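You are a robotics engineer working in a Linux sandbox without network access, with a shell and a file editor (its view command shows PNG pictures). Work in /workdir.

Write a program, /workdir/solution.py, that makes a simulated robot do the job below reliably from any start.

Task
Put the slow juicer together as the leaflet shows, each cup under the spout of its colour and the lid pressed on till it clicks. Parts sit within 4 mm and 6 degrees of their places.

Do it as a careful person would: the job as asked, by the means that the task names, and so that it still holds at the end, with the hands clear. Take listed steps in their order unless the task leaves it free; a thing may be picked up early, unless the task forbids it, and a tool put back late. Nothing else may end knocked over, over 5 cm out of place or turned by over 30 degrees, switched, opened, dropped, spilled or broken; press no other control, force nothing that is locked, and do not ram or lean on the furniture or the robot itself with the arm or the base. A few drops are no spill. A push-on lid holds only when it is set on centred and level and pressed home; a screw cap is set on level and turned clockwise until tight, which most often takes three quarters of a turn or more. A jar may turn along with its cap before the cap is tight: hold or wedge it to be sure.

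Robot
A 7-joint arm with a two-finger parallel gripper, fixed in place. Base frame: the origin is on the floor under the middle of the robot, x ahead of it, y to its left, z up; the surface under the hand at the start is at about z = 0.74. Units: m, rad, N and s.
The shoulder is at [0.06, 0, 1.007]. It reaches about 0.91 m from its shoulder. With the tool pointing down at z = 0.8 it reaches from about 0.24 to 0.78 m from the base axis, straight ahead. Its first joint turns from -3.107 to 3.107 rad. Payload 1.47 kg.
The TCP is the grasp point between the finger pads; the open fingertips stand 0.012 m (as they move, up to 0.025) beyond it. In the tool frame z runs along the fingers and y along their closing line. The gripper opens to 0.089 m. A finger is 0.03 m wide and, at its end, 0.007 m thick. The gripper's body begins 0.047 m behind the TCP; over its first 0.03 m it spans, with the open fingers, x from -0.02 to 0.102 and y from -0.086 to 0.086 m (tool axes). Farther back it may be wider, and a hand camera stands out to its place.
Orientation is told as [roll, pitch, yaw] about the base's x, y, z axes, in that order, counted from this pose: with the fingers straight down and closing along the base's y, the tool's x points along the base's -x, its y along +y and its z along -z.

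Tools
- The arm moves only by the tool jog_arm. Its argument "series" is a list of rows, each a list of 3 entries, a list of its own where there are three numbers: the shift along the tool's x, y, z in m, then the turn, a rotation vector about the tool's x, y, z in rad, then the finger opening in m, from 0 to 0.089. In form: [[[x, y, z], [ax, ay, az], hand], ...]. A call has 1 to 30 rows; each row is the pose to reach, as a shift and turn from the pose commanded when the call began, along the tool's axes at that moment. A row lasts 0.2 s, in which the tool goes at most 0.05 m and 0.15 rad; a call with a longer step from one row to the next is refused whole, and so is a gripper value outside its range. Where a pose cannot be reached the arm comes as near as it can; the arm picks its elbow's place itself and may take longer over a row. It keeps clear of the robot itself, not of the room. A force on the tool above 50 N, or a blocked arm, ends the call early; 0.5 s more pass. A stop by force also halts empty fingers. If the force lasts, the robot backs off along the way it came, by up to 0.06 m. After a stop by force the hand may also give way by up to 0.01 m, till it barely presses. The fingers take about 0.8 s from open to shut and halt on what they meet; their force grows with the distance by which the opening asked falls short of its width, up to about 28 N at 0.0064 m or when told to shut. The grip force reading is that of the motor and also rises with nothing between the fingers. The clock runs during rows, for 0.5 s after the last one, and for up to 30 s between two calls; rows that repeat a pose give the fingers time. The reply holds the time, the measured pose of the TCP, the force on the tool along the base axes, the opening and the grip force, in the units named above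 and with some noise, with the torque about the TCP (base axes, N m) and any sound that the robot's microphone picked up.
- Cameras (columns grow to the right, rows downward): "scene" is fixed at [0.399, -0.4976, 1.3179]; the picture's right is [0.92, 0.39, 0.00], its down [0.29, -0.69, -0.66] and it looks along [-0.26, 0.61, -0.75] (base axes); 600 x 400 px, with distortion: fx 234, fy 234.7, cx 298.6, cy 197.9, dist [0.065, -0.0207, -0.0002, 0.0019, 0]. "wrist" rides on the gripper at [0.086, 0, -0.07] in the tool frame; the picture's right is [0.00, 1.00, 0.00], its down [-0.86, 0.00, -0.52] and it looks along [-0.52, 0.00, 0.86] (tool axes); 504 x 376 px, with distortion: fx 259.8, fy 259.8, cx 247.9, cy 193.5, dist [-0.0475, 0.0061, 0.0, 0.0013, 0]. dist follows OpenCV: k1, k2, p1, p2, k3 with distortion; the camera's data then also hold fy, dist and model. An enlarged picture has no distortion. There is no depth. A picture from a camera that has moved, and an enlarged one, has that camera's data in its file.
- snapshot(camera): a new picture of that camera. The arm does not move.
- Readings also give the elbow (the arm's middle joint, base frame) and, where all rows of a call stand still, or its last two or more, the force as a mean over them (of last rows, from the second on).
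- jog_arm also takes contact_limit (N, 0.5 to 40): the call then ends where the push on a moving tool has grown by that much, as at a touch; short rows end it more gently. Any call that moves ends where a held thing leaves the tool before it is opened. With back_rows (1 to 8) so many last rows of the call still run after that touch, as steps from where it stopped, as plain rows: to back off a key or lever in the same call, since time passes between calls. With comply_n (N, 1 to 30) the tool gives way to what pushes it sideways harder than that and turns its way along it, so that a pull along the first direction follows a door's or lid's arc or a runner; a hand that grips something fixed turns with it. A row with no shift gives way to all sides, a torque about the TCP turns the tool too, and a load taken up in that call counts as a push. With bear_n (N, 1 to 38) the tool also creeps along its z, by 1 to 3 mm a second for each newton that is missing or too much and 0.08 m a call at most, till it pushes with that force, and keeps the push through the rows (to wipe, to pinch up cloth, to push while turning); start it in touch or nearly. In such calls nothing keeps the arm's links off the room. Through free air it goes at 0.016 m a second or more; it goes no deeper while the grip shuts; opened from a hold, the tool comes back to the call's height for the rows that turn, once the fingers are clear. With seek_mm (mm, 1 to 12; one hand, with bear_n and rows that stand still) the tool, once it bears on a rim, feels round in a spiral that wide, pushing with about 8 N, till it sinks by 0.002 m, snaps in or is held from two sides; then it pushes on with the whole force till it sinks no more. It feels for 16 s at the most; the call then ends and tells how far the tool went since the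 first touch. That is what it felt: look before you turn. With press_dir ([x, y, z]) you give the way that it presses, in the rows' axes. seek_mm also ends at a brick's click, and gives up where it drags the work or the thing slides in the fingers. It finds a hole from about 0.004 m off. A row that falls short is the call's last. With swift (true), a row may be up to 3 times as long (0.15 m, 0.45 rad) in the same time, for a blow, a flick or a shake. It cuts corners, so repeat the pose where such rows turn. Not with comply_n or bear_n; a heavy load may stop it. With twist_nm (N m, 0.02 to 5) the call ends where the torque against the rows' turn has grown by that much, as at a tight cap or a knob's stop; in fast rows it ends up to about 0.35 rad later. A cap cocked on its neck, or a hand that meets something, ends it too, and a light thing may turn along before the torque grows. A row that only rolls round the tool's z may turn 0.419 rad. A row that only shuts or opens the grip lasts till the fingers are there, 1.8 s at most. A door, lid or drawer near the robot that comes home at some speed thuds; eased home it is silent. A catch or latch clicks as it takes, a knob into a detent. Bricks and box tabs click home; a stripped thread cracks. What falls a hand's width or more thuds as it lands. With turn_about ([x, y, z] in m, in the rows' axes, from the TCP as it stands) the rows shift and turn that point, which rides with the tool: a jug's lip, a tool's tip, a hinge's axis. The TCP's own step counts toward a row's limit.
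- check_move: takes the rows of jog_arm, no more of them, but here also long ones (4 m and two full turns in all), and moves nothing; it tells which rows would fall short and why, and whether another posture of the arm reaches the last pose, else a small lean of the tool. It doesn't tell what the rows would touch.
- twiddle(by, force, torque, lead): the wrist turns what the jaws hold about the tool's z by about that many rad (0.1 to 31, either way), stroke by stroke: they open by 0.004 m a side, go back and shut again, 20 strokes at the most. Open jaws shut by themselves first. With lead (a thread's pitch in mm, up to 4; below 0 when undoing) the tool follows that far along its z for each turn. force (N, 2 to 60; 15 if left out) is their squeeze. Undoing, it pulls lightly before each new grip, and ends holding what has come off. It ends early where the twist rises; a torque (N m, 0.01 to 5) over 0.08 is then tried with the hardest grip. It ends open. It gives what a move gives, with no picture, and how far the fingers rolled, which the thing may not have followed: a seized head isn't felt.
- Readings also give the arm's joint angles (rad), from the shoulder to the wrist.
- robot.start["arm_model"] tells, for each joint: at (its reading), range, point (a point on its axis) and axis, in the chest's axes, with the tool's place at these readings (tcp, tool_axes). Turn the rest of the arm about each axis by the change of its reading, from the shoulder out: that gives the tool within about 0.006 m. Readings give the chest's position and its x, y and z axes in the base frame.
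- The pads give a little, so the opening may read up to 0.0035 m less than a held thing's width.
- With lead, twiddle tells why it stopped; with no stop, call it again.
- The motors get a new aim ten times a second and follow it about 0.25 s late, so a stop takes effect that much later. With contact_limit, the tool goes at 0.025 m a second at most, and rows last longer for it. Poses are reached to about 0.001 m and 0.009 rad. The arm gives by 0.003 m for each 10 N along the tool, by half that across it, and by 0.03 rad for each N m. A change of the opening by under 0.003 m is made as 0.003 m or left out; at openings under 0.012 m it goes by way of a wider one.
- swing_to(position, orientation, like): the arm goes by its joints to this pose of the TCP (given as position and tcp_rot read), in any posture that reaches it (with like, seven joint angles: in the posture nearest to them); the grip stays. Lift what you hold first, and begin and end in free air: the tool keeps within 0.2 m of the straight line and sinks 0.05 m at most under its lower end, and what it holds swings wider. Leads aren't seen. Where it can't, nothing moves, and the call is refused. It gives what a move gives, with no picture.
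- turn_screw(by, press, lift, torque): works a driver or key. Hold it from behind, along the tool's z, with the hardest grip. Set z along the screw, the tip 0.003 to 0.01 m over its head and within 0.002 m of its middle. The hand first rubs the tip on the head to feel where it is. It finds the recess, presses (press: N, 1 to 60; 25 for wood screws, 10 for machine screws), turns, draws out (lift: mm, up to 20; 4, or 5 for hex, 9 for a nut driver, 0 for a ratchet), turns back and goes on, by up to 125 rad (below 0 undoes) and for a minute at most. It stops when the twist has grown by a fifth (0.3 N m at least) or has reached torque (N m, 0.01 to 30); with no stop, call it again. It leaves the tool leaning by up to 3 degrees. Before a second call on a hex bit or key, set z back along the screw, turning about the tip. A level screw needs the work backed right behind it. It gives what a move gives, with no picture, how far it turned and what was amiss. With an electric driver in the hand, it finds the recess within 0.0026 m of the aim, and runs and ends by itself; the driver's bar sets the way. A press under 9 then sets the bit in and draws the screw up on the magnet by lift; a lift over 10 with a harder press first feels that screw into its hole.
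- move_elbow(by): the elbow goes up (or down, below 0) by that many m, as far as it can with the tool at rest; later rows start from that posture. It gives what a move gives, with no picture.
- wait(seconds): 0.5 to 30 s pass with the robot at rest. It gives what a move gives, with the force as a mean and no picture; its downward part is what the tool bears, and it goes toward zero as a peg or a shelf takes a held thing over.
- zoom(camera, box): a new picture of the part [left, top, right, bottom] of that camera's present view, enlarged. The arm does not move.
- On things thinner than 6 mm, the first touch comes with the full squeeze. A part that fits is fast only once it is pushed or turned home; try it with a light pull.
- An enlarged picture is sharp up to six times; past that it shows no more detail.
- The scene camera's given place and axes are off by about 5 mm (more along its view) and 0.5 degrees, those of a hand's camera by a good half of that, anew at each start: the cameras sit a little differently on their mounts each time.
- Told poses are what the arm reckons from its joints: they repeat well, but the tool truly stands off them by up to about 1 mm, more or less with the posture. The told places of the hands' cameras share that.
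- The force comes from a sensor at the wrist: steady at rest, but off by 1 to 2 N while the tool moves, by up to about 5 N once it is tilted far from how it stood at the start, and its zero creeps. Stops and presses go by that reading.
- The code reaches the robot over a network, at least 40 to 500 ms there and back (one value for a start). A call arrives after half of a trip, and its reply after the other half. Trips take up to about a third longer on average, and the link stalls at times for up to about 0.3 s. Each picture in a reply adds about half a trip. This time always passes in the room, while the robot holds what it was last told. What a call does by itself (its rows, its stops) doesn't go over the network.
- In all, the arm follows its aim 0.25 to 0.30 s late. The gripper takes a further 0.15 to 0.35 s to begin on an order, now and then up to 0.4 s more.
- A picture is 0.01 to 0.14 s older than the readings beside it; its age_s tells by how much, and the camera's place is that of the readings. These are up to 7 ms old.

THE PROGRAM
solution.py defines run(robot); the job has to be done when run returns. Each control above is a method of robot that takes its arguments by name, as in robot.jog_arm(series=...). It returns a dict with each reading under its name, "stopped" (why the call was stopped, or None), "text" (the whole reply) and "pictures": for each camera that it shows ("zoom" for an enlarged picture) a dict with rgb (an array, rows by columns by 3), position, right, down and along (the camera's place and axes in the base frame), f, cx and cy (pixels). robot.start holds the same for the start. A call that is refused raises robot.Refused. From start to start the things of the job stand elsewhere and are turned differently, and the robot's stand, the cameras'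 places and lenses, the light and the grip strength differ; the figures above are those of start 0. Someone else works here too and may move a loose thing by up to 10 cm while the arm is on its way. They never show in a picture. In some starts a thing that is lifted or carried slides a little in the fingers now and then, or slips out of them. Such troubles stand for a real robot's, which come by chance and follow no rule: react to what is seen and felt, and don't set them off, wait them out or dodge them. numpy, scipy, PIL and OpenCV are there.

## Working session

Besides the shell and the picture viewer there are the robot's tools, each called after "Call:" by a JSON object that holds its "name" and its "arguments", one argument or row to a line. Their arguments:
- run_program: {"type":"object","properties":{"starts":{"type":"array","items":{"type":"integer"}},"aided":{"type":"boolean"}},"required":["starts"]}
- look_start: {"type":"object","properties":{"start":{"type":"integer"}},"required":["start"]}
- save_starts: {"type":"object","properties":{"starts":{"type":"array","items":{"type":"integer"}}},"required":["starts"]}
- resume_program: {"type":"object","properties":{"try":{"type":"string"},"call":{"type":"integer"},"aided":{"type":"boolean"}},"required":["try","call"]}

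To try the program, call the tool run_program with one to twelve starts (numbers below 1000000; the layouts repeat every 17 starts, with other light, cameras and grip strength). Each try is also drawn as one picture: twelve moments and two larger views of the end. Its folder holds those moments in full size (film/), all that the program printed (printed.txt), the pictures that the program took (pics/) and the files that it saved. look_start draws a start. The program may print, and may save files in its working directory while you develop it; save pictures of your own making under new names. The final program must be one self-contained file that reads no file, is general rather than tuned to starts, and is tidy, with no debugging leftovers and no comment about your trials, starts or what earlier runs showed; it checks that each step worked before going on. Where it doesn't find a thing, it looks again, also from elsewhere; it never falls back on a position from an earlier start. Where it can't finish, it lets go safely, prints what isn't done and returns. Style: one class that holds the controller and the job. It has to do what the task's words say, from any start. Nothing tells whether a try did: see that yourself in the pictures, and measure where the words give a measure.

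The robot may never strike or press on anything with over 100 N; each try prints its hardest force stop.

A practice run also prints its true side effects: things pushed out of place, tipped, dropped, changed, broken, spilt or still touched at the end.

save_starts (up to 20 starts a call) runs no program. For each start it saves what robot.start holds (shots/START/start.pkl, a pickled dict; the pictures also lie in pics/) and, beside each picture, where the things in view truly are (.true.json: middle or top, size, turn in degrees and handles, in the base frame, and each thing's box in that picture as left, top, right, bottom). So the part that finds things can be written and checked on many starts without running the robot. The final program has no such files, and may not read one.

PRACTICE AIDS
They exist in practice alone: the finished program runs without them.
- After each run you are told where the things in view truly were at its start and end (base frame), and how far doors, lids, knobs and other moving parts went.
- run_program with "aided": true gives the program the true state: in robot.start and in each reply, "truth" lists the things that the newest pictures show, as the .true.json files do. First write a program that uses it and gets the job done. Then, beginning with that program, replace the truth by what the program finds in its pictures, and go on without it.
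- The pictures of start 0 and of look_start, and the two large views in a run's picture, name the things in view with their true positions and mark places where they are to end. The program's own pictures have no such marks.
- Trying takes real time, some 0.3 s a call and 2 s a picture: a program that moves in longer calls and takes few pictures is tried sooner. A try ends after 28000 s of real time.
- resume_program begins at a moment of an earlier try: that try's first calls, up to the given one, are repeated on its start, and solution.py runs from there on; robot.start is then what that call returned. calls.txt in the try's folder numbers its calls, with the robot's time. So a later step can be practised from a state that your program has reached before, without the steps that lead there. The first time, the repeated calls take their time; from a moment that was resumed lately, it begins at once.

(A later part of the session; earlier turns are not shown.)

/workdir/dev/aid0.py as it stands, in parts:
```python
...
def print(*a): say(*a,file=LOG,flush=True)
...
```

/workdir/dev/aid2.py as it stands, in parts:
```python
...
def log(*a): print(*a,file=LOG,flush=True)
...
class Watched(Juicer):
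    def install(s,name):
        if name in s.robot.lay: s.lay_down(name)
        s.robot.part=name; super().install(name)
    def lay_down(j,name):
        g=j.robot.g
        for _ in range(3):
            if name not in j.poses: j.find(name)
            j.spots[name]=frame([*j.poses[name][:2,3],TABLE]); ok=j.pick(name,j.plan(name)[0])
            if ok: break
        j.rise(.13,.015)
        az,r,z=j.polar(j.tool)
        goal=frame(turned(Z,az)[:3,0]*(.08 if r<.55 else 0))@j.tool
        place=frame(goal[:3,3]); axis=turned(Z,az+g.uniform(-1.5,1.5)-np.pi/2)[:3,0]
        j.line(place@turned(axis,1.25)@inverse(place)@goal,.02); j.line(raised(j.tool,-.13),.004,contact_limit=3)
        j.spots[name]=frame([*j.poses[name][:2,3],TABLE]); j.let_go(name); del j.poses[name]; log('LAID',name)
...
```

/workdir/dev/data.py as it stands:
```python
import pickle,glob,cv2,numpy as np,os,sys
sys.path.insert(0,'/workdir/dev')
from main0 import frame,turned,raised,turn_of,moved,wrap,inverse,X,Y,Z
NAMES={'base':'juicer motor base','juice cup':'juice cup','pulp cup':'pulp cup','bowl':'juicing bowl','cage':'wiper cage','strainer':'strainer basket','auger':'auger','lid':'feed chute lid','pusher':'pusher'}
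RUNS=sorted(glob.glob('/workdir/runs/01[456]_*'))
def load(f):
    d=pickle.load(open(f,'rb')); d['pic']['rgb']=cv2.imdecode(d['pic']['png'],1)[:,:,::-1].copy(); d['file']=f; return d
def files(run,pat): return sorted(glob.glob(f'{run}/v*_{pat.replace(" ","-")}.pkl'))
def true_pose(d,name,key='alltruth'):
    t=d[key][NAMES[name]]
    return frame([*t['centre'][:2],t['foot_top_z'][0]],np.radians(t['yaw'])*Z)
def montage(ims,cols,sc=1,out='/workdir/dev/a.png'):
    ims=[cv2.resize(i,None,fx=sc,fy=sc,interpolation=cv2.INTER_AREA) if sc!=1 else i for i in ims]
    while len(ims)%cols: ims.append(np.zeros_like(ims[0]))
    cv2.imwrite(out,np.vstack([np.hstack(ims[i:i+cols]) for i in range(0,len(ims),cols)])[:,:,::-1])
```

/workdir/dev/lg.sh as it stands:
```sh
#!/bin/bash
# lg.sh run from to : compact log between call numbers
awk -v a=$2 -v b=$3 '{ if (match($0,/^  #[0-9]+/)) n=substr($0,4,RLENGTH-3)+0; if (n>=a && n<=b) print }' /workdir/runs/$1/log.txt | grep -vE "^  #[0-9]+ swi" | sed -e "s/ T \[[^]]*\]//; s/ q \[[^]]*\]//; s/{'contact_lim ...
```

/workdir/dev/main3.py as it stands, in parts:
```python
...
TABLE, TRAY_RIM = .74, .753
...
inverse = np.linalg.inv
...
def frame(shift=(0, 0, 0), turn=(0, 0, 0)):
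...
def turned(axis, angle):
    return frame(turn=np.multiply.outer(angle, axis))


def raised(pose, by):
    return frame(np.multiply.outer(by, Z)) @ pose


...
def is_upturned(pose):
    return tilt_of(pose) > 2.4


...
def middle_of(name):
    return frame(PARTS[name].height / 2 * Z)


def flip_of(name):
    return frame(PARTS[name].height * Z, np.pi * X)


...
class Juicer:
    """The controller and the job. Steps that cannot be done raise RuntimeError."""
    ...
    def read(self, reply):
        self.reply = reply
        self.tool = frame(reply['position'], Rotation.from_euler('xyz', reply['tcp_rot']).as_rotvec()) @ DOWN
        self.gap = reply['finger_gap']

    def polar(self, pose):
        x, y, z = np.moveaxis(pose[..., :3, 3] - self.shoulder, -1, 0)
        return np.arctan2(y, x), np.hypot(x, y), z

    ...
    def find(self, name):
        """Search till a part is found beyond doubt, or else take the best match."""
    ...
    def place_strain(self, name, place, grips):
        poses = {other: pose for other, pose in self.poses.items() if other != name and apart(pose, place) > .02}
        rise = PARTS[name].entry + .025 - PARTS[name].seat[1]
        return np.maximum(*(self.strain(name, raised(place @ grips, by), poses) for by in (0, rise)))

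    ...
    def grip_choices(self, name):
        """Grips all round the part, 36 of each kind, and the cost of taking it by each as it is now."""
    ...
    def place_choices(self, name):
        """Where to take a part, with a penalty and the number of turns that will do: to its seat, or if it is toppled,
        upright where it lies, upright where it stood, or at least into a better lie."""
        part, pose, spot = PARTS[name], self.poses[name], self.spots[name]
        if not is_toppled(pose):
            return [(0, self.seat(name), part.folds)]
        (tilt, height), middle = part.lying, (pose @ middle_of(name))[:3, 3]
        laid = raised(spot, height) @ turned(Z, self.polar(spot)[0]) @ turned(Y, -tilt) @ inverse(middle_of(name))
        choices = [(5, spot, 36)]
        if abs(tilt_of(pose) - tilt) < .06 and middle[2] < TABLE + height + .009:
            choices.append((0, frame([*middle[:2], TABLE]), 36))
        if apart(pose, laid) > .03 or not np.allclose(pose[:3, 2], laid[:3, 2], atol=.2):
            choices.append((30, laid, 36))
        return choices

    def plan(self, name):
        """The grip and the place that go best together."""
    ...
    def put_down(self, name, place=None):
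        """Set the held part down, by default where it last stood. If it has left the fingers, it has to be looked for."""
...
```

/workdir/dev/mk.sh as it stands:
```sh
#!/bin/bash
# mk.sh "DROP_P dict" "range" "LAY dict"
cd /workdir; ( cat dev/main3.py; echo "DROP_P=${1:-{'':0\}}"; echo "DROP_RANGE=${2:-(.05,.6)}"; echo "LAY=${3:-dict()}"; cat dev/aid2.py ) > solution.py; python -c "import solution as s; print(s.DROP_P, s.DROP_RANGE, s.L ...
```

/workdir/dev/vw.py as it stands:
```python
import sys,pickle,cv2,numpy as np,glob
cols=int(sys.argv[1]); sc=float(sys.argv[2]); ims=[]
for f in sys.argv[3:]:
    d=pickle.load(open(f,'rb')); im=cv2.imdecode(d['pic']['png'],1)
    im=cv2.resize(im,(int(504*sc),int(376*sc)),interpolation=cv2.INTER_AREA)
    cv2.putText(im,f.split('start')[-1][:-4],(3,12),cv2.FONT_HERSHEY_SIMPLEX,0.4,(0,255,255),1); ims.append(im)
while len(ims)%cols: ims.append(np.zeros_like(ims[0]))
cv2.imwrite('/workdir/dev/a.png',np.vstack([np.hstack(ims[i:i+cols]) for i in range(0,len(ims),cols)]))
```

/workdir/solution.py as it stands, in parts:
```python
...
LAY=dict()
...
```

```bash
cd /workdir; python dev/ev2.py 027 60 | cut -c1-900; dev/lg.sh 027_start133 130 200 170 | grep -v "^search" | tail -50
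```

```text
== 027_start133 196 Stopped: the cage is out of reach. Not done: cage, | SLIP#56 z[0.1039, 0.4893, 0.8735]; L#77 0.87e0t0; plan pulp cup 0:10/1; is_se#102 q1.26 e1 t1/0; SLIP#138 z[0.2412, 0.5109, 0.8566]; L#159 1.08e2t5; plan cage 0:5/0; check#170 q1.19 e1 t4/5; INJECT cage #172 [0.2371, 0.4228, 1.0363] None; L#193 0.94e2t180; plan cage 1:110/1042 
  #144 jog 2  [0.3423, 0.3788, 1.2501] [0.007, 0.453, -2.216] F [-0.1, 0.4, -0.4] g 0.0281 0.1 
  #147 jog 2  [0.2172, 0.4443, 1.2507] [0.002, 0.449, -1.908] F [-0.1, 0.2, -0.1] g 0.0281 0.1 
  #150 jog 2  [0.0792, 0.4716, 1.2493] [0.002, 0.449, -1.608] F [0.2, 0.3, -0.2] g 0.0281 0.0 
  #153 jog 2  [0.2987, 0.3837, 1.2502] [0.0, 0.45, -2.126] F [0.0, 0.1, -0.3] g 0.0281 0.0 
  #156 jog 2  [0.1754, 0.437, 1.2498] [0.0, 0.448, -1.824] F [0.0, 0.4, 0.0] g 0.0281 0.1 
  #159 jog 2  [0.0402, 0.4515, 1.2502] [-0.002, 0.449, -1.53] F [0.1, 0.4, -0.1] g 0.0281 0.0 
confirm cage #160 q 1.15 d [ 0.2 -1.4  2.1] [-0.   0.4 -0.1] at [0.1906 0.5056 0.7836] err [ 1.6 -0.4  0.6] ttilt 5 tilt 5.3 0.99
confirm cage #160 q 0.95 d [ 0.6 -1.3 -4.6] [-0.7 -0.   0.1] at [0.191  0.5052 0.7769] err [ 2.  -0.8 -6.1] ttilt 5 tilt 174.1 0.82
likeness cage [0.79 1.08 0.82]
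plan cage 0 5.0 0.0 0.073
  #162 jog 5  [0.1464, 0.4778, 0.9246] [0.008, -0.004, -0.908] F [0.2, 0.5, -0.2] g 0.0281 0.1 
still_there cage #163 q 1.26 d [-0.5  0.2  0.5] [ 0.2 -0.2  0.4] at [0.19   0.5057 0.7841] err [ 1.  -0.3  1.1] ttilt 5 tilt 5.1 0.96
  #164 jog 8 c8 [0.146, 0.4778, 0.8576] [0.008, -0.004, -0.899] F [0.4, 0.4, -0.2] g 0.0281 0.0 
  #165 jog 13 c5 [0.1476, 0.4752, 0.8222] [0.016, 0.0, -0.897] F [0.3, 0.2, -0.1] g 0.0281 0.1 
still_there cage #166 q 1.21 d [-0.7  0.2  0.1] [ 0.2  0.  -0. ] at [0.1894 0.5058 0.7842] err [ 0.4 -0.2  1.2] ttilt 5 tilt 5.0 0.95
  #167 jog 2  [0.1487, 0.4748, 0.8222] [0.016, 0.0, -0.897] F [0.1, 0.2, -0.2] g 0.006 27.8 
levels cage [ 35. 213. 214.]
  #168 jog 10  [0.1479, 0.4748, 0.945] [0.016, 0.0, -0.897] F [0.1, 0.0, -0.5] g 0.006 27.1 
  #169 jog 4  [0.17, 0.4658, 0.9452] [0.014, 0.012, -1.087] F [0.2, 0.0, -0.6] g 0.006 26.9 
check_grip cage #170 q 1.19 d [ 0.1 -1.   0.2] [-0.  -0.9 -0.6] at [0.2152 0.4877 0.9072] err [ 0.2 -0.3  1.2] ttilt 5 tilt 4.5 0.93
  #171 jog 8  [0.1694, 0.4657, 1.0365] [0.014, 0.012, -1.086] F [0.3, 0.2, -0.7] g 0.006 27.0 
INJECT cage #172 [0.2371, 0.4228, 1.0363] None
  #173 jog 10  [0.2373, 0.4231, 1.0363] [0.012, 0.047, -1.777] F [0.2, 0.2, -0.3] g 0.0 23.3 
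  #174 jog 2  [0.2373, 0.4231, 1.0363] [0.012, 0.047, -1.777] F [0.2, 0.3, -0.2] g 0.0281 0.0 
  #175 jog 5  [0.2369, 0.4245, 1.0715] [0.012, 0.047, -1.777] F [0.2, 0.3, -0.3] g 0.0281 0.2 
  #176 jog 3  [0.2368, 0.4243, 1.1113] [0.012, 0.047, -1.777] F [0.4, 0.2, -0.4] g 0.0281 0.0 
  #178 jog 2  [0.309, 0.2992, 1.2498] [0.002, 0.456, -2.259] F [0.0, 0.4, -0.2] g 0.0281 0.1 
  #181 jog 2  [0.2098, 0.3591, 1.25] [0.003, 0.45, -1.963] F [-0.1, 0.1, -0.3] g 0.0281 0.0 
  #184 jog 2  [0.096, 0.3887, 1.2498] [0.0, 0.45, -1.665] F [0.1, 0.4, -0.1] g 0.0281 0.0 
  #187 jog 2  [0.3042, 0.4524, 1.2498] [-0.004, 0.45, -2.067] F [0.0, 0.2, -0.4] g 0.0281 0.1 
  #190 jog 2  [0.1585, 0.5034, 1.2507] [-0.001, 0.449, -1.759] F [-0.2, 0.1, -0.2] g 0.0281 0.0 
  #193 jog 2  [0.0037, 0.5098, 1.25] [-0.002, 0.449, -1.468] F [0.2, 0.2, -0.2] g 0.0281 0.1 
confirm cage #194 q 0.88 d [-0.7  0.4  5. ] [ 0.7 -1.  -0.6] at [0.1713 0.5724 0.7863] err [ 1.3 -0.6  7.3] ttilt 180 tilt 0.2 0.75
confirm cage #194 q 1.00 d [-0.9 -0.9 -2. ] [0.6 1.  0.6] at [0.1715 0.5724 0.7792] err [ 1.5 -0.6  0.2] ttilt 180 tilt 179.8 0.95
likeness cage [0.71 0.7  0.94]
plan cage 1 110.0 1041.5 0.005
  #196 jog 2  [0.4104, 0.0009, 1.1997] [0.002, 0.0, -3.135] F [0.2, 0.2, -0.2] g 0.0281 0.0 
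END juicer motor base [0.328, 0.334, 0.823] 129.0 0 [0.74, 0.906]
END juice cup [0.264, 0.413, 0.799] -63.0 0 [0.752, 0.847]
END pulp cup [0.391, 0.254, 0.799] -158.0 0 [0.752, 0.847]
END juicing bowl [0.327, 0.334, 0.904] 129.0 0 [0.875, 0.933]
END wiper cage [0.17, 0.573, 0.779] 163.0 180 [0.745, 0.813]
END strainer basket [0.558, 0.237, 0.786] -43.0 0 [0.745, 0.827]
END auger [0.534, 0.103, 0.79] -43.0 0 [0.745, 0.836]
END pusher [0.597, 0.022, 0.789] -43.0 0 [0.745, 0.833]
END feed chute lid [0.666, 0.119, 0.807] -43.0 0 [0.745, 0.87]
END grey drying tray [0.121, 0.587, 0.746] -47.0 0 [0.74, 0.753]
END slow juicer leaflet [0.531, 0.656, 0.873] -42.0 0 [0.74, 1.005]
END white drying tray [0.586, 0.139, 0.746] -43.0 0 [0.74, 0.753]
CPU 55.203764336 DONE {'pulp cup', 'juice cup', 'bowl'}
```

```bash
cd /workdir/dev; ls ../shots | head -3; cat > t27.py <<'EOF'
from ly import *
class R: pass
r=R(); r.start=pickle.load(open(sorted(glob.glob('../shots/*/start.pkl'))[0],'rb'))
j=Juicer(r); j.note=print
d=load(glob.glob('../runs/027_start133/v194*')[0]); j.poses=dict(d['poses']); name='cage'
j.poses[name]=frame([.1715,.5724,.7792])@turned(X,np.pi)@inverse(middle_of(name)); j.spots[name]=frame([.026,.616,TABLE])
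grips,pick=j.grip_choices(name)
tilt=np.degrees(np.arccos(grips[:,2,2].clip(-1,1))).round()
for pen,place,folds in j.place_choices(name):
    pl=j.place_strain(name,place,grips).reshape(-1,folds,36//folds); pl=np.broadcast_to(pl.min(1,keepdims=True),pl.shape).ravel()
    print(pen,[(int(t),int(pick[tilt==t].min()),int(pl[tilt==t].min()),int((pl+pick)[tilt==t].min())) for t in range(0,100,10)])
spot=j.spots[name]
for az in range(0,360,30):
    place=raised(spot,.053)@turned(Z,j.polar(spot)[0]+np.radians(az))@turned(Y,-1.57)@inverse(middle_of(name))
    pl=j.place_strain(name,place,grips).reshape(-1,36,1); pl=np.broadcast_to(pl.min(1,keepdims=True),pl.shape).ravel()
    print(az,[(int(t),int((pl+pick)[tilt==t].min())) for t in range(0,100,10)])
EOF
python t27.py
```

```text
0
1
10
5 [(0, 0, 3831, 3831), (10, 0, 3756, 3757), (20, 0, 3553, 3554), (30, 1, 3242, 3244), (40, 2, 2855, 2858), (50, 4, 2430, 2435), (60, 7, 2010, 2018), (70, 9, 1635, 1645), (80, 1014, 1341, 2490), (90, 1019, 1177, 2388)]
30 [(0, 0, 1849, 1849), (10, 0, 1176, 1176), (20, 0, 1532, 1533), (30, 1, 1366, 1370), (40, 2, 2121, 2123), (50, 4, 2524, 2529), (60, 7, 2611, 2621), (70, 9, 1001, 1011), (80, 1014, 0, 1014), (90, 1019, 0, 1019)]
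0 [(0, 1849), (10, 1176), (20, 1533), (30, 1370), (40, 2123), (50, 2529), (60, 2621), (70, 1011), (80, 1014), (90, 1019)]
30 [(0, 2763), (10, 1250), (20, 2556), (30, 1355), (40, 1213), (50, 1011), (60, 14), (70, 10), (80, 1014), (90, 1019)]
60 [(0, 2935), (10, 2042), (20, 1127), (30, 15), (40, 10), (50, 7), (60, 9), (70, 10), (80, 1014), (90, 1019)]
90 [(0, 14), (10, 11), (20, 10), (30, 8), (40, 7), (50, 7), (60, 9), (70, 10), (80, 1014), (90, 1019)]
120 [(0, 14), (10, 12), (20, 10), (30, 8), (40, 7), (50, 7), (60, 9), (70, 10), (80, 1014), (90, 1019)]
150 [(0, 14), (10, 12), (20, 10), (30, 8), (40, 7), (50, 7), (60, 9), (70, 11), (80, 1016), (90, 1021)]
180 [(0, 14), (10, 12), (20, 9), (30, 7), (40, 7), (50, 7), (60, 9), (70, 12), (80, 1018), (90, 1023)]
210 [(0, 14), (10, 12), (20, 10), (30, 8), (40, 7), (50, 7), (60, 9), (70, 11), (80, 1015), (90, 1021)]
240 [(0, 72), (10, 16), (20, 10), (30, 8), (40, 7), (50, 7), (60, 9), (70, 10), (80, 1014), (90, 1019)]
270 [(0, 73), (10, 12), (20, 10), (30, 8), (40, 7), (50, 7), (60, 9), (70, 10), (80, 1014), (90, 1019)]
300 [(0, 2991), (10, 1404), (20, 1183), (30, 70), (40, 10), (50, 7), (60, 9), (70, 10), (80, 1014), (90, 1019)]
330 [(0, 3443), (10, 1250), (20, 2283), (30, 1355), (40, 1213), (50, 1011), (60, 14), (70, 10), (80, 1014), (90, 1019)]
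```

```bash
cd /workdir/dev && python - <<'EOF'
s=open('main3.py').read()
def rep(a,b):
    global s
    assert s.count(a)==1,(s.count(a),a)
    s=s.replace(a,b)
rep('''        laid = raised(spot, height) @ turned(Z, self.polar(spot)[0]) @ turned(Y, -tilt) @ inverse(middle_of(name))
''','''        heading = turned(Z, self.polar(spot)[0] + 1.4 * is_upturned(pose))
        laid = raised(spot, height) @ heading @ turned(Y, -tilt) @ inverse(middle_of(name))
''')
open('main3.py','w').write(s)
EOF
cd /workdir; dev/mk.sh "{'':.4}" "(.03,.55)"
```

```text
{'': 0.4} (0.03, 0.55) {}
```

Call:
{"name": "run_program", "arguments": {
  "starts": [133],
  "aided": true
}}

```text
start 133: the program ran to its end; ended at 872 s after 477 calls; force stops 0; side effects: none; picture: runs/028_start133/film.png
truly, at the start (base frame, m): juicer motor base middle [0.328, 0.334, 0.823], turned 129.0 degrees; juice cup middle [0.465, 0.18, 0.792], turned -123.0 degrees; pulp cup middle [0.103, 0.489, 0.792], turned -90.0 degrees; juicing bowl middle [0.18, 0.587, 0.774], turned -47.0 degrees; wiper cage middle [0.026, 0.616, 0.779], turned -47.0 degrees; strainer basket middle [0.558, 0.237, 0.786], turned -43.0 degrees; auger middle [0.534, 0.103, 0.79], turned -43.0 degrees; pusher middle [0.597, 0.022, 0.789], turned -43.0 degrees; feed chute lid middle [0.666, 0.119, 0.807], turned -43.0 degrees; white drying tray middle [0.586, 0.139, 0.746], turned -43.0 degrees
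truly, at the end (base frame, m): juicer motor base middle [0.328, 0.334, 0.823], turned 129.0 degrees; juice cup middle [0.265, 0.413, 0.799], turned -4.0 degrees; pulp cup middle [0.391, 0.254, 0.799], turned -167.0 degrees; juicing bowl middle [0.328, 0.334, 0.904], turned 129.0 degrees; wiper cage middle [0.328, 0.333, 0.913], turned -52.0 degrees; strainer basket middle [0.328, 0.334, 0.92], turned -16.0 degrees; auger middle [0.328, 0.334, 0.928], turned 12.0 degrees; pusher middle [0.328, 0.334, 1.026], turned -71.0 degrees; feed chute lid middle [0.328, 0.334, 0.985], turned -8.0 degrees
```

```bash
cd /workdir; python dev/ev2.py 028 80 | cut -c1-1500
```

```text
== 028_start133 477  | INJECT cage #109 [0.3442, 0.3446, 1.0351] thud; L#130 0.98e2t90; plan cage 1:60/11; check#141 q0.97 e4 t76/75; SLIP#142 z[0.2852, 0.589, 0.8674]; L#163 1.02e2t0; plan cage 0:0/0; check#174 q1.11 e1 t3/4; check#177 q1.07 e1 t3/3; is_se#186 q1.03 e1 t0/0; still#245 lid q0.23 e45 t0/0; L#263 1.2e2t0; plan lid 0:0/0; is_se#288 q1.07 e1 t0/0; INJECT pusher #312 [0.5018, 0.2041, 0.8766] None; L#334 0.12e337t85; L#343 0.65e1t85; plan pusher 1:50/7; check#354 q1.19 e1 t69/69; SLIP#356 z[0.5273, 0.2132, 0.8746]; L#377 0.02e396t85; L#386 0.05e352t85; L#395 0.04e515t85; L#404 0.43e8t85; L#413 0.62e2t85; plan pusher 1:60/7; check#424 q1.23 e1 t64/64; stop#428; plan pusher 0:0/0; is_se#456 q1.04 e1 t0/0 
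```

```bash
cd /workdir/dev && python - <<'EOF'
s=open('aid2.py').read()
s=s.replace('''        if name in s.robot.lay: s.lay_down(name)
''','''        if name in s.robot.lay: s.lay_down(name)
        if name=='cage' and LAY.get('invert'): s.invert(name)
''')
s=s.replace('''    def lay_down(j,name):''','''    def invert(j,name):
        for _ in range(3):
            if name not in j.poses: j.find(name)
            spot=j.spots[name]=frame([*j.poses[name][:2,3],TABLE])
            place=raised(spot,.053)@turned(Z,j.polar(spot)[0]+1.57)@turned(Y,-1.57)@inverse(middle_of(name))
            j.place_choices=lambda n:[(0,place,36)]
            g,p=j.plan(name); del j.place_choices
            if j.pick(name,g): break
        j.put_down(name,p); j.poses.pop(name,0); j.find(name)
        j.poses[name]=j.poses[name]@flip_of(name)
        g,p=j.plan(name)
        if j.pick(name,g): j.put_down(name,p)
        j.poses.pop(name,0); log('LAID inverted',name)
    def lay_down(j,name):''')
open('aid2.py','w').write(s)
EOF
cd /workdir; dev/mk.sh "{'':0}" "(.03,.55)" "dict(invert=1)"
```

```text
{'': 0} (0.03, 0.55) {'invert': 1}
```

Call:
{"name": "run_program", "arguments": {
  "starts": [131,132,135],
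  "aided": true
}}

```text
start 131: the program ran to its end; ended at 824 s after 418 calls; force stops 0; side effects: none; picture: runs/029_start131/film.png
truly, at the start (base frame, m): juicer motor base middle [0.327, 0.42, 0.823], turned -128.0 degrees; juice cup middle [0.46, 0.223, 0.792], turned -58.0 degrees; pulp cup middle [0.086, 0.55, 0.792], turned -68.0 degrees; juicing bowl middle [0.162, 0.651, 0.774], turned -41.0 degrees; wiper cage middle [0.007, 0.665, 0.779], turned -41.0 degrees; strainer basket middle [0.548, 0.285, 0.786], turned 31.0 degrees; auger middle [0.517, 0.147, 0.79], turned -58.0 degrees; pusher middle [0.558, 0.053, 0.789], turned -58.0 degrees; feed chute lid middle [0.649, 0.129, 0.807], turned -58.0 degrees; white drying tray middle [0.577, 0.169, 0.746], turned -58.0 degrees
truly, at the end (base frame, m): juicer motor base middle [0.327, 0.42, 0.823], turned -128.0 degrees; juice cup middle [0.264, 0.339, 0.799], turned 84.0 degrees; pulp cup middle [0.389, 0.501, 0.799], turned -56.0 degrees; juicing bowl middle [0.326, 0.42, 0.904], turned -73.0 degrees; wiper cage middle [0.327, 0.419, 0.913], turned -68.0 degrees; strainer basket middle [0.327, 0.421, 0.92], turned 54.0 degrees; auger middle [0.326, 0.421, 0.928], turned -7.0 degrees; pusher middle [0.327, 0.421, 1.026], turned -6.0 degrees; feed chute lid middle [0.326, 0.42, 0.985], turned -6.0 degrees

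start 132: the program ran to its end; ended at 941 s after 526 calls; force stops 0; side effects: none; picture: runs/029_start132/film.png
truly, at the start (base frame, m): juicer motor base middle [0.42, 0.406, 0.823], turned 65.0 degrees; juice cup middle [0.476, 0.185, 0.792], turned -138.0 degrees; pulp cup middle [0.159, 0.499, 0.792], turned -52.0 degrees; juicing bowl middle [0.214, 0.618, 0.774], turned -52.0 degrees; wiper cage middle [0.064, 0.661, 0.779], turned -52.0 degrees; strainer basket middle [0.6, 0.289, 0.786], turned 6.0 degrees; auger middle [0.556, 0.14, 0.79], turned -43.0 degrees; pusher middle [0.619, 0.059, 0.789], turned -43.0 degrees; feed chute lid middle [0.688, 0.156, 0.807], turned -43.0 degrees; white drying tray middle [0.608, 0.176, 0.746], turned -43.0 degrees
truly, at the end (base frame, m): juicer motor base middle [0.42, 0.406, 0.823], turned 65.0 degrees; juice cup middle [0.461, 0.499, 0.799], turned -46.0 degrees; pulp cup middle [0.377, 0.312, 0.799], turned 84.0 degrees; juicing bowl middle [0.548, 0.364, 0.778], turned 51.0 degrees; wiper cage middle [0.417, 0.406, 0.909], turned -175.0 degrees; strainer basket middle [0.626, 0.264, 0.786], turned 16.0 degrees; auger middle [0.556, 0.14, 0.79], turned -43.0 degrees; pusher middle [0.619, 0.059, 0.789], turned -43.0 degrees; feed chute lid middle [0.688, 0.156, 0.807], turned -43.0 degrees
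Stopped: the cage would not go into its place. Not done: cage, strainer, auger, lid, pusher

start 135: the program ran to its end; ended at 485 s after 214 calls; force stops 0; side effects: none; picture: runs/029_start135/film.png
truly, at the start (base frame, m): juicer motor base middle [0.698, 0.103, 0.823], turned -172.0 degrees; juice cup middle [0.621, -0.064, 0.792], turned -55.0 degrees; pulp cup middle [0.555, 0.249, 0.787], turned 29.0 degrees; juicing bowl middle [0.717, 0.389, 0.774], turned -90.0 degrees; wiper cage middle [0.625, 0.515, 0.779], turned -90.0 degrees; strainer basket middle [0.724, -0.086, 0.786], turned -93.0 degrees; auger middle [0.606, -0.155, 0.79], turned -93.0 degrees; pusher middle [0.585, -0.255, 0.789], turned -93.0 degrees; feed chute lid middle [0.704, -0.245, 0.807], turned -93.0 degrees
truly, at the end (base frame, m): juicer motor base middle [0.698, 0.103, 0.823], turned -172.0 degrees; juice cup middle [0.597, 0.09, 0.799], turned -17.0 degrees; pulp cup middle [0.8, 0.117, 0.799], turned 49.0 degrees; juicing bowl middle [0.699, 0.103, 0.904], turned -172.0 degrees; wiper cage middle [0.604, 0.538, 0.798], turned -95.0 degrees; strainer basket middle [0.724, -0.086, 0.786], turned -93.0 degrees; auger middle [0.606, -0.155, 0.79], turned -93.0 degrees; pusher middle [0.585, -0.255, 0.789], turned -93.0 degrees; feed chute lid middle [0.704, -0.245, 0.807], turned -93.0 degrees
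Stopped: the cage is out of reach. Not done: cage, strainer, auger, lid, pusher
```

```bash
cd /workdir; python dev/ev2.py 029 90 | cut -c1-2200; grep -nE "LAID|^is_seated" runs/029_start131/log.txt | cut -c1-200
```

```text
== 029_start131 418  | still#104 cage q0.11 e88 t0/0; L#123 1.13e2t0; plan cage 0:45/8; check#134 q1.35 e1 t9/9; check#138 q1.31 e1 t90/90; stop#139; L#160 0.99e2t90; plan cage 1:40/7; REFUSED swing_to it found no way there; nothing moved; check#172 q0.66 e3 t78/105; check#175 q0.91 e10 t4/175; stop#176; LAID inverted cage; L#197 1.11e2t180; plan cage 1:140/37; check#208 q1.17 e1 t172/172; check#211 q1.06 e1 t91/91; stop#212; plan cage 1:50/7; check#226 q1.0 e3 t79/78; stop#231; plan cage 0:0/0; is_se#257 q1.11 e1 t0/0; plan cage 0:0/1; is_se#280 q1.15 e1 t0/0; check#324 auger q0.77 e4 t1/1 
== 029_start132 526 Stopped: the cage would not go into its place. Not | #39 ['out of reach, approached as far as the arm can: row 15 (row 15: the arm is stretched; s; check#86 bowl q0.49 e1 t0/0; check#89 bowl q0.51 e2 t0/1; check#91 bowl q0.52 e1 t0/0; check#95 bowl q0.59 e10 t1/0; left bowl 7.9; check#97 bowl q0.4 e3 t1/1; check#98 bowl q0.54 e1 t1/1; check#101 bowl q0.53 e5 t1/0; left bowl 8.3; check#103 bowl q0.47 e1 t1/1; check#106 bowl q0.62 e5 t0/1; left bowl 14.9; check#108 bowl q0.57 e1 t0/0; check#113 bowl q0.56 e2 t0/1; left bowl 11.8; check#118 bowl q0.53 e3 t2/0; left bowl 13.7; check#120 bowl q0.47 e1 t2/2; check#123 bowl q0.5 e2 t1/0; left bowl 10.7; check#128 bowl q0.53 e15 t1/0; left bowl 12.5; check#130 bowl q0.47 e1 t1/1; check#135 bowl q0.53 e4 t1/0; left bowl 11.4; check#137 bowl q0.51 e1 t1/1; check#140 bowl q0.59 e7 t1/1; left bowl 15.9; check#147 bowl q0.43 e1 t1/1; check#148 bowl q0.65 e13 t1/1; left bowl 14.4; check#150 bowl q0.45 e2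 t1/1; check#151 bowl q0.61 e46 t0/1; check#156 bowl q0.48 e45 t1/1; is_se#160 bowl q0.59 e188 t0/10; check#173 cage q1.15 e3 t90/90; L#195 0.77e1t90; plan cage 1:40/7; REFUSED swing_to it found no way there; nothing moved; check#207 q0.76 e2 t77/105; check#210 q0.85 e7 t4/176; stop#211; LAID inverted cage; L#232 0.87e1t180; plan cage 1:140/37; check#243 q0.64 e3 t168/171; check#246 q0.76 e4 t88/90; stop#247; #250 ['stops so far: 1', "stopped in row 5: the arm was blocked (arm near the robot's body); t; plan cage 1:40/7; #251 ['stops so far: 2', "stopped in row 4: the arm was blocked (arm near the robot's body); t; check#261 q0.93 e1 t75/75; check#264 q0.53 e3 t7/14; stop#265; plan cage 0:0/0; is_se#293 q0.95 e1 t0/0; plan cage 0:0/1; is_se#318 q0.94 e1 t0/0; plan cage 0:0/1; is_se#341 q0.92 e1 t0/0; plan cage 0:0/1; is_se#364 q0.96 e1 t0/0; plan cage 0:0/1; is_se#387 q0.92 e1 t0/0; plan cage 0:0/1; is_se#410 q0.92 e1 t0/0; plan cage 0:0/1; check#421 q0.98 e2 t4/4; check#424 q1.01 e1 t4/4; is_se#435 q0.96 e0 t0/0; plan cage 0:0/1; is_se#458 q0.36 e10 t1/6; L#475 0.88e1t6; plan cage 0:0/2; check#486 q0.92 e1 t6/6; is_se#498 q0.89 e1 t0/0; plan cage 0:0/1; is_se#523 q0.93 e0 t0/0 
== 029_start135 214 Stopped: the cage is out of reach. Not done: cage, | #63 ['out of reach, approached as far as the arm can: row 12 (row 12: the arm is stretched; s; #64 ['out of reach, approached as far as the arm can: row 1 (row 1: the arm is stretched; sho; check#108 cage q0.87 e6 t9/8; check#111 cage q0.94 e3 t90/89; L#133 0.97e1t90; plan cage 1:50/8; check#144 q0.66 e3 t76/106; stop#149; LAID inverted cage; L#170 1.1e2t180; plan cage 1:130/39; check#181 q1.29 e1 t173/173; check#185 q1.19 e1 t90/90; #186 ['out of reach, approached as far as the arm can: row 11 (row 11: the arm is stretched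; s; plan cage 0:40/12; still#193 q0.16 e43 t89/90; L#211 1.03e1t90; plan cage 1:50/1008 
54:is_seated juice cup #49 q 1.31 d [-0.5 -0.8  0.2] [ 0.3 -0.3 -0. ] at [0.2632 0.3401 0.7997] err [-0.8  1.1  0.7] ttilt 0 tyaw 84.0 yaw 142.1 tilt 0.4 0.96
82:is_seated pulp cup #74 q 1.39 d [ 0.5  0.4 -0.1] [ 0.3 -0.4 -0. ] at [0.3889 0.5019 0.7994] err [-0.1  0.9  0.4] ttilt 0 tyaw -56.0 yaw 12.1 tilt 0.5 0.96
108:is_seated bowl #97 q 1.21 d [ 0.2 -0.4 -0.8] [-0.1 -0.1 -1. ] at [0.3262 0.421  0.9032] err [ 0.2  1.  -0.8] ttilt 0 tyaw -128.0 yaw -128.9 tilt 0.1 0.71
194:LAID inverted cage
277:is_seated cage #257 q 1.11 d [ 0.9 -2.  -0.6] [-0.1 -0.1  5.1] at [0.3269 0.4192 0.9124] err [-0.1  0.2 -0.6] ttilt 0 tyaw -122.0 yaw 117.2 tilt 0.2 0.96
303:is_seated cage #280 q 1.15 d [ 1.6 -1.3 -0.5] [-0.3  0.  -0.3] at [0.3275 0.4199 0.9125] err [ 0.5  0.9 -0.5] ttilt 0 tyaw -68.0 yaw 171.8 tilt 0.3 0.96
330:is_seated strainer #304 q 1.20 d [ 1.2  0.5 -0.7] [ 0.1 -0.1  0. ] at [0.3271 0.4217 0.9193] err [ 0.1  0.7 -0.7] ttilt 0 tyaw 54.0 yaw 22.1 tilt 0.2 0.84
360:is_seated auger #331 q 1.23 d [ 0.   0.1 -0.4] [ 0.3 -0.  -0. ] at [0.3262 0.4213 0.9282] err [0.2 0.3 0.2] ttilt 0 tyaw -7.0 yaw 48.4 tilt 0.3 0.85
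388:is_seated lid #356 q 1.13 d [-0.2 -0.6 -1.3] [ 0.1 -0.2  0. ] at [0.3257 0.4205 0.9858] err [-0.3  0.5 -1.2] ttilt 0 tyaw -6.0 yaw 52.1 tilt 0.3 0.87
434:is_seated pusher #397 q 0.88 d [ 0.2 -0.   0. ] [-0.   0.1 -0. ] at [0.3263 0.4214 1.0256] err [-0.7  0.4 -0.4] ttilt 0 tyaw -6.0 yaw 52.1 tilt 0.1 0.96
```

```bash
cd /workdir; dev/lg.sh 029_start132 76 162 175 | cut -c1-175 | grep -vE "jog [0-9]+  " | head -70; R=runs/029_start132; python dev/vw.py 3 0.8 $R/v086* $R/v089* $R/v091* $R/v095* $R/v128* $R/v151*
```

```text
still_there bowl #79 q 0.73 d [-0.6 -0.4  0.5] [-0.1  0.   0.3] at [0.2135 0.6179 0.7732] err [-0.5 -0.1 -0.8] ttilt 0 tilt 0.1 0.96
  #80 jog 9 c8 [0.2058, 0.6733, 0.8417] [-0.003, -0.003, -3.002] F [0.2, 0.5, 0.2] g 0.0272 0.0 
  #81 jog 16 c5 [0.2059, 0.6734, 0.7981] [0.003, -0.006, -3.002] F [0.0, 0.6, 0.3] g 0.0272 0.0 
still_there bowl #82 q 0.65 d [-0.2  0.1  0.4] [-0.3  0.   0. ] at [0.2134 0.6181 0.7736] err [-0.6  0.1 -0.4] ttilt 0 tilt 0.3 0.5
levels bowl [ 37. 184. 184.]
check_grip bowl #86 q 0.49 d [ 0.2  1.  -0.5] [0.3 0.2 0.9] at [0.309  0.5555 0.8124] err [-1.   0.5  0.4] ttilt 0 tilt 0.3 0.71
check_grip bowl #89 q 0.51 d [ 0.6  0.3 -1.2] [ 0.2 -0.2 -0.1] at [0.4196 0.407  0.9559] err [-0.4  1.  -1.1] ttilt 1 tilt 0.4 0.87
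  #90 jog 2 c5 [0.3731, 0.3744, 0.979] [0.004, -0.009, -0.951] F [0.4, 1.0, -1.3] g 0.0052 23.3 
check_grip bowl #91 q 0.52 d [0.1 0.  0.8] [ 0.4 -0.   0.2] at [0.419  0.4066 0.9536] err [-0.   0.6  0.6] ttilt 0 tilt 0.5 0.73
  #94 jog 20 c4 [0.3733, 0.3746, 0.9299] [0.012, -0.017, -0.965] F [3.1, 1.1, -1.9] g 0.0052 23.1 
check_grip bowl #95 q 0.59 d [-5.2  3.6  7.7] [ 0.5 -0.6  2.5] at [0.4149 0.4094 0.9126] err [-5.1  3.4  7.6] ttilt 0 tilt 0.8 0.5
left bowl 7.9
  #96 jog 10 c5 [0.376, 0.3738, 0.9705] [-0.003, -0.026, -1.012] F [0.2, 0.6, -1.7] g 0.0052 22.6 
check_grip bowl #97 q 0.40 d [ 2.9 -3.6 -6.1] [-0.   0.2 -2.5] at [0.422  0.4028 0.9463] err [-2.   0.8  1.3] ttilt 1 tilt 0.6 0.5
check_grip bowl #98 q 0.54 d [ 5.2 -4.3 -8.5] [-1.2  0.8  1.8] at [0.4238 0.4026 0.9439] err [-0.2  0.6 -1.1] ttilt 1 tilt 1.4 0.81
  #100 jog 20 c4 [0.3722, 0.3782, 0.9426] [0.007, -0.007, -1.037] F [0.5, 0.9, 0.1] g 0.0052 23.2 ['STOP15
check_grip bowl #101 q 0.53 d [-2.6  0.7 -4.3] [ 1.4 -0.4  0.3] at [0.4186 0.4065 0.9123] err [-1.4  0.5 -4.7] ttilt 0 tilt 1.2 0.94
left bowl 8.3
  #102 jog 10 c5 [0.3723, 0.3783, 0.983] [0.008, -0.023, -1.046] F [0.3, 0.8, -1.7] g 0.0052 22.8 
check_grip bowl #103 q 0.47 d [ 2.9 -0.7  4.7] [-0.9  0.5  0. ] at [0.4218 0.4055 0.9575] err [ 0.8  0.5 -0.5] ttilt 1 tilt 0.8 0.88
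  #105 jog 20 c4 [0.3706, 0.3797, 0.9427] [0.014, -0.009, -1.047] F [1.5, 0.4, -2.1] g 0.0052 23.0 ['STOP15
check_grip bowl #106 q 0.62 d [-5.1  3.3  1.6] [0.3 0.2 4.1] at [0.4152 0.4105 0.9191] err [-3.8  3.5  1.1] ttilt 1 tilt 0.2 0.39
left bowl 14.9
  #107 jog 8 c5 [0.372, 0.3792, 0.9764] [0.009, -0.011, -1.115] F [-0.1, 0.6, -1.9] g 0.0052 23.1 
check_grip bowl #108 q 0.57 d [ 4.  -3.6 -5.8] [-0.4  0.  -3.7] at [0.4224 0.4033 0.9466] err [-0.6  0.3  0.6] ttilt 0 tilt 0.4 0.93
  #112 jog 20 c4 [0.3697, 0.379, 0.9473] [0.012, -0.007, -1.051] F [1.8, 0.6, -1.7] g 0.0052 22.7 ['STOP15
check_grip bowl #113 q 0.56 d [-1.1  0.3 -1.9] [ 0.5 -0.1  0.8] at [0.4175 0.4066 0.9158] err [-1.5  0.6 -1.2] ttilt 1 tilt 0.5 0.93
left bowl 11.8
  #114 jog 9 c5 [0.3704, 0.3794, 0.9841] [0.014, -0.01, -1.068] F [0.0, 0.6, -1.7] g 0.0052 23.0 
check_grip bowl #115 q 0.62 d [ 1.5 -0.3  1.6] [-0.7  0.3 -1.1] at [0.4201 0.4061 0.9544] err [0.1 0.1 0.4] ttilt 1 tilt 0.5 0.9
  #117 jog 20 c4 [0.3705, 0.3781, 0.9472] [0.014, -0.004, -1.051] F [0.3, 0.6, 0.5] g 0.0052 22.7 ['STOP15
check_grip bowl #118 q 0.53 d [-2.2  2.1  0.8] [ 1.6 -1.3 -0. ] at [0.4178 0.407  0.9182] err [-1.2  2.   1.2] ttilt 0 tilt 1.9 0.92
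left bowl 13.7
  #119 jog 9 c5 [0.3718, 0.3772, 0.9825] [0.014, -0.038, -1.042] F [0.3, 0.3, -1.7] g 0.0052 23.0 
check_grip bowl #120 q 0.47 d [ 2.4 -2.1 -1.5] [-1.9  1.2 -0.5] at [0.4212 0.4046 0.9519] err [ 0.2  0.6 -1.1] ttilt 2 tilt 2.3 0.94
  #122 jog 20 c4 [0.3732, 0.3781, 0.9473] [0.007, 0.002, -1.039] F [0.2, 0.4, 0.4] g 0.0052 23.1 ['STOP16
check_grip bowl #123 q 0.50 d [-0.5  0.9 -1.4] [ 0.8 -0.7 -0.4] at [0.4214 0.407  0.9149] err [ 0.4  1.  -2.1] ttilt 0 tilt 1.1 0.92
left bowl 10.7
  #124 jog 9 c5 [0.3711, 0.3777, 0.9852] [0.009, -0.016, -1.03] F [0.4, 0.5, -2.0] g 0.0052 23.0 
check_grip bowl #125 q 0.60 d [ 0.7 -1.4  0.8] [-1.1  0.8  0.2] at [0.4197 0.4058 0.9537] err [-0.3 -0.2 -1.3] ttilt 1 tilt 1.4 0.91
  #127 jog 20 c4 [0.3726, 0.3793, 0.9597] [0.007, 0.011, -1.04] F [0.6, -0.5, -1.0] g 0.0052 23.0 ['STOP9
check_grip bowl #128 q 0.53 d [ -5.   -0.3 -12.2] [0.8 0.5 1.6] at [0.4164 0.4074 0.9159] err [ -4.6   0.4 -14.1] ttilt 0 tilt 1.1 0.12
left bowl 12.5
  #129 jog 9 c5 [0.3737, 0.3802, 0.9962] [0.023, -0.002, -1.056] F [0.2, 0.5, -1.7] g 0.0052 23.1 
check_grip bowl #130 q 0.47 d [ 4.2  0.2 13. ] [-0.7 -0.2 -1.4] at [0.4227 0.4076 0.9662] err [-0.3  0.6 -0.8] ttilt 1 tilt 0.9 0.95
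  #134 jog 20 c4 [0.3709, 0.3794, 0.9473] [0.011, 0.009, -1.047] F [0.4, -0.6, 0.1] g 0.0052 22.9 ['STOP15
check_grip bowl #135 q 0.53 d [-3.5  0.1 -1.6] [ 1.2 -0.1  0.3] at [0.4162 0.4072 0.9151] err [-3.8  0.2 -1.9] ttilt 0 tilt 1.2 0.96
left bowl 11.4
  #136 jog 9 c5 [0.3729, 0.3791, 0.9851] [0.025, -0.005, -1.044] F [0.2, 0.3, -1.9] g 0.0052 22.3 
check_grip bowl #137 q 0.51 d [ 3.3 -0.1  2. ] [-1.1  0.2 -0.5] at [0.4216 0.407  0.9556] err [-0.4  0.  -0.4] ttilt 1 tilt 1.0 0.94
  #139 jog 20 c4 [0.3701, 0.3774, 0.9473] [0.02, 0.005, -1.037] F [2.4, 1.2, -1.7] g 0.0052 22.9 ['STOP15
check_grip bowl #140 q 0.59 d [-4.5  4.6  2.9] [ 0.7 -0.4  3.3] at [0.4141 0.4101 0.9204] err [-4.9  4.1  2.4] ttilt 1 tilt 0.6 0.92
left bowl 15.9
  #141 jog 8 c5 [0.3728, 0.3765, 0.9799] [0.008, 0.004, -1.089] F [0.2, 0.6, -1.6] g 0.0052 22.7 
check_grip bowl #142 q 0.61 d [ 4.8 -5.  -2.4] [-1.3  0.4 -3.4] at [0.4224 0.4022 0.9499] err [-0.6  0.2 -0.1] ttilt 1 tilt 0.8 0.94
  #146 jog 20 c4 [0.3715, 0.3761, 0.9579] [0.015, 0.016, -1.033] F [1.5, 1.7, -2.2] g 0.0052 23.1 ['STOP9
check_grip bowl #147 q 0.43 d [ 0.2 -0.5 -0.3] [-0.5  0.2 -0.2] at [0.4196 0.4046 0.928 ] err [-0.4  0.6  0. ] ttilt 1 tilt 0.7 0.9
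check_grip bowl #148 q 0.65 d [ -7.2   4.6 -10.3] [1.3 0.4 1.8] at [0.4131 0.4094 0.918 ] err [ -6.9   5.4 -10. ] ttilt 1 tilt 1.0 0.04
left bowl 14.4
  #149 jog 8 c5 [0.3745, 0.3739, 0.9926] [0.028, 0.009, -1.068] F [0.2, 0.4, -1.9] g 0.0052 23.0 
check_grip bowl #150 q 0.45 d [ 4.9 -5.2 11. ] [-1.   0.4 -2.9] at [0.4224 0.4009 0.9644] err [-1.6 -0.1  0.4] ttilt 1 tilt 0.7 0.95
check_grip bowl #151 q 0.61 d [ -5.1   3.6 -33.5] [-0.4  0.3 10. ] at [0.4126 0.4096 0.9198] err [-11.4   8.6 -44.2] ttilt 1 tilt 0.1 0.96
  #155 jog 20 c4 [0.3771, 0.3756, 0.9771] [0.025, 0.012, -1.241] F [0.0, 0.6, -1.5] g 0.0052 23.0 
check_grip bowl #156 q 0.48 d [-1.4  3.   2.5] [ 0.9 -0.9  0.4] at [0.4193 0.4068 0.9067] err [-10.7  12.8 -41.3] ttilt 1 tilt 1.3 0.42
left bowl 2.2
is_seated bowl #160 q 0.59 d [-1.1  0.3  2.6] [-0.2 -0.1 -3.6] at [0.4182 0.4066 0.9068] err [-129.8   42.6  128.8] ttilt 10 tilt 0.2 0.88
plan cage 0 45.0 7.0 0.068
still_there cage #163 q 0.93 d [1.7 1.9 1.6] [ 0.1 -0.   3.1] at [0.0641 0.6609 0.779 ] err [ 0.1 -0.1 -0. ] ttilt 0 tilt 0.1 0.95
```

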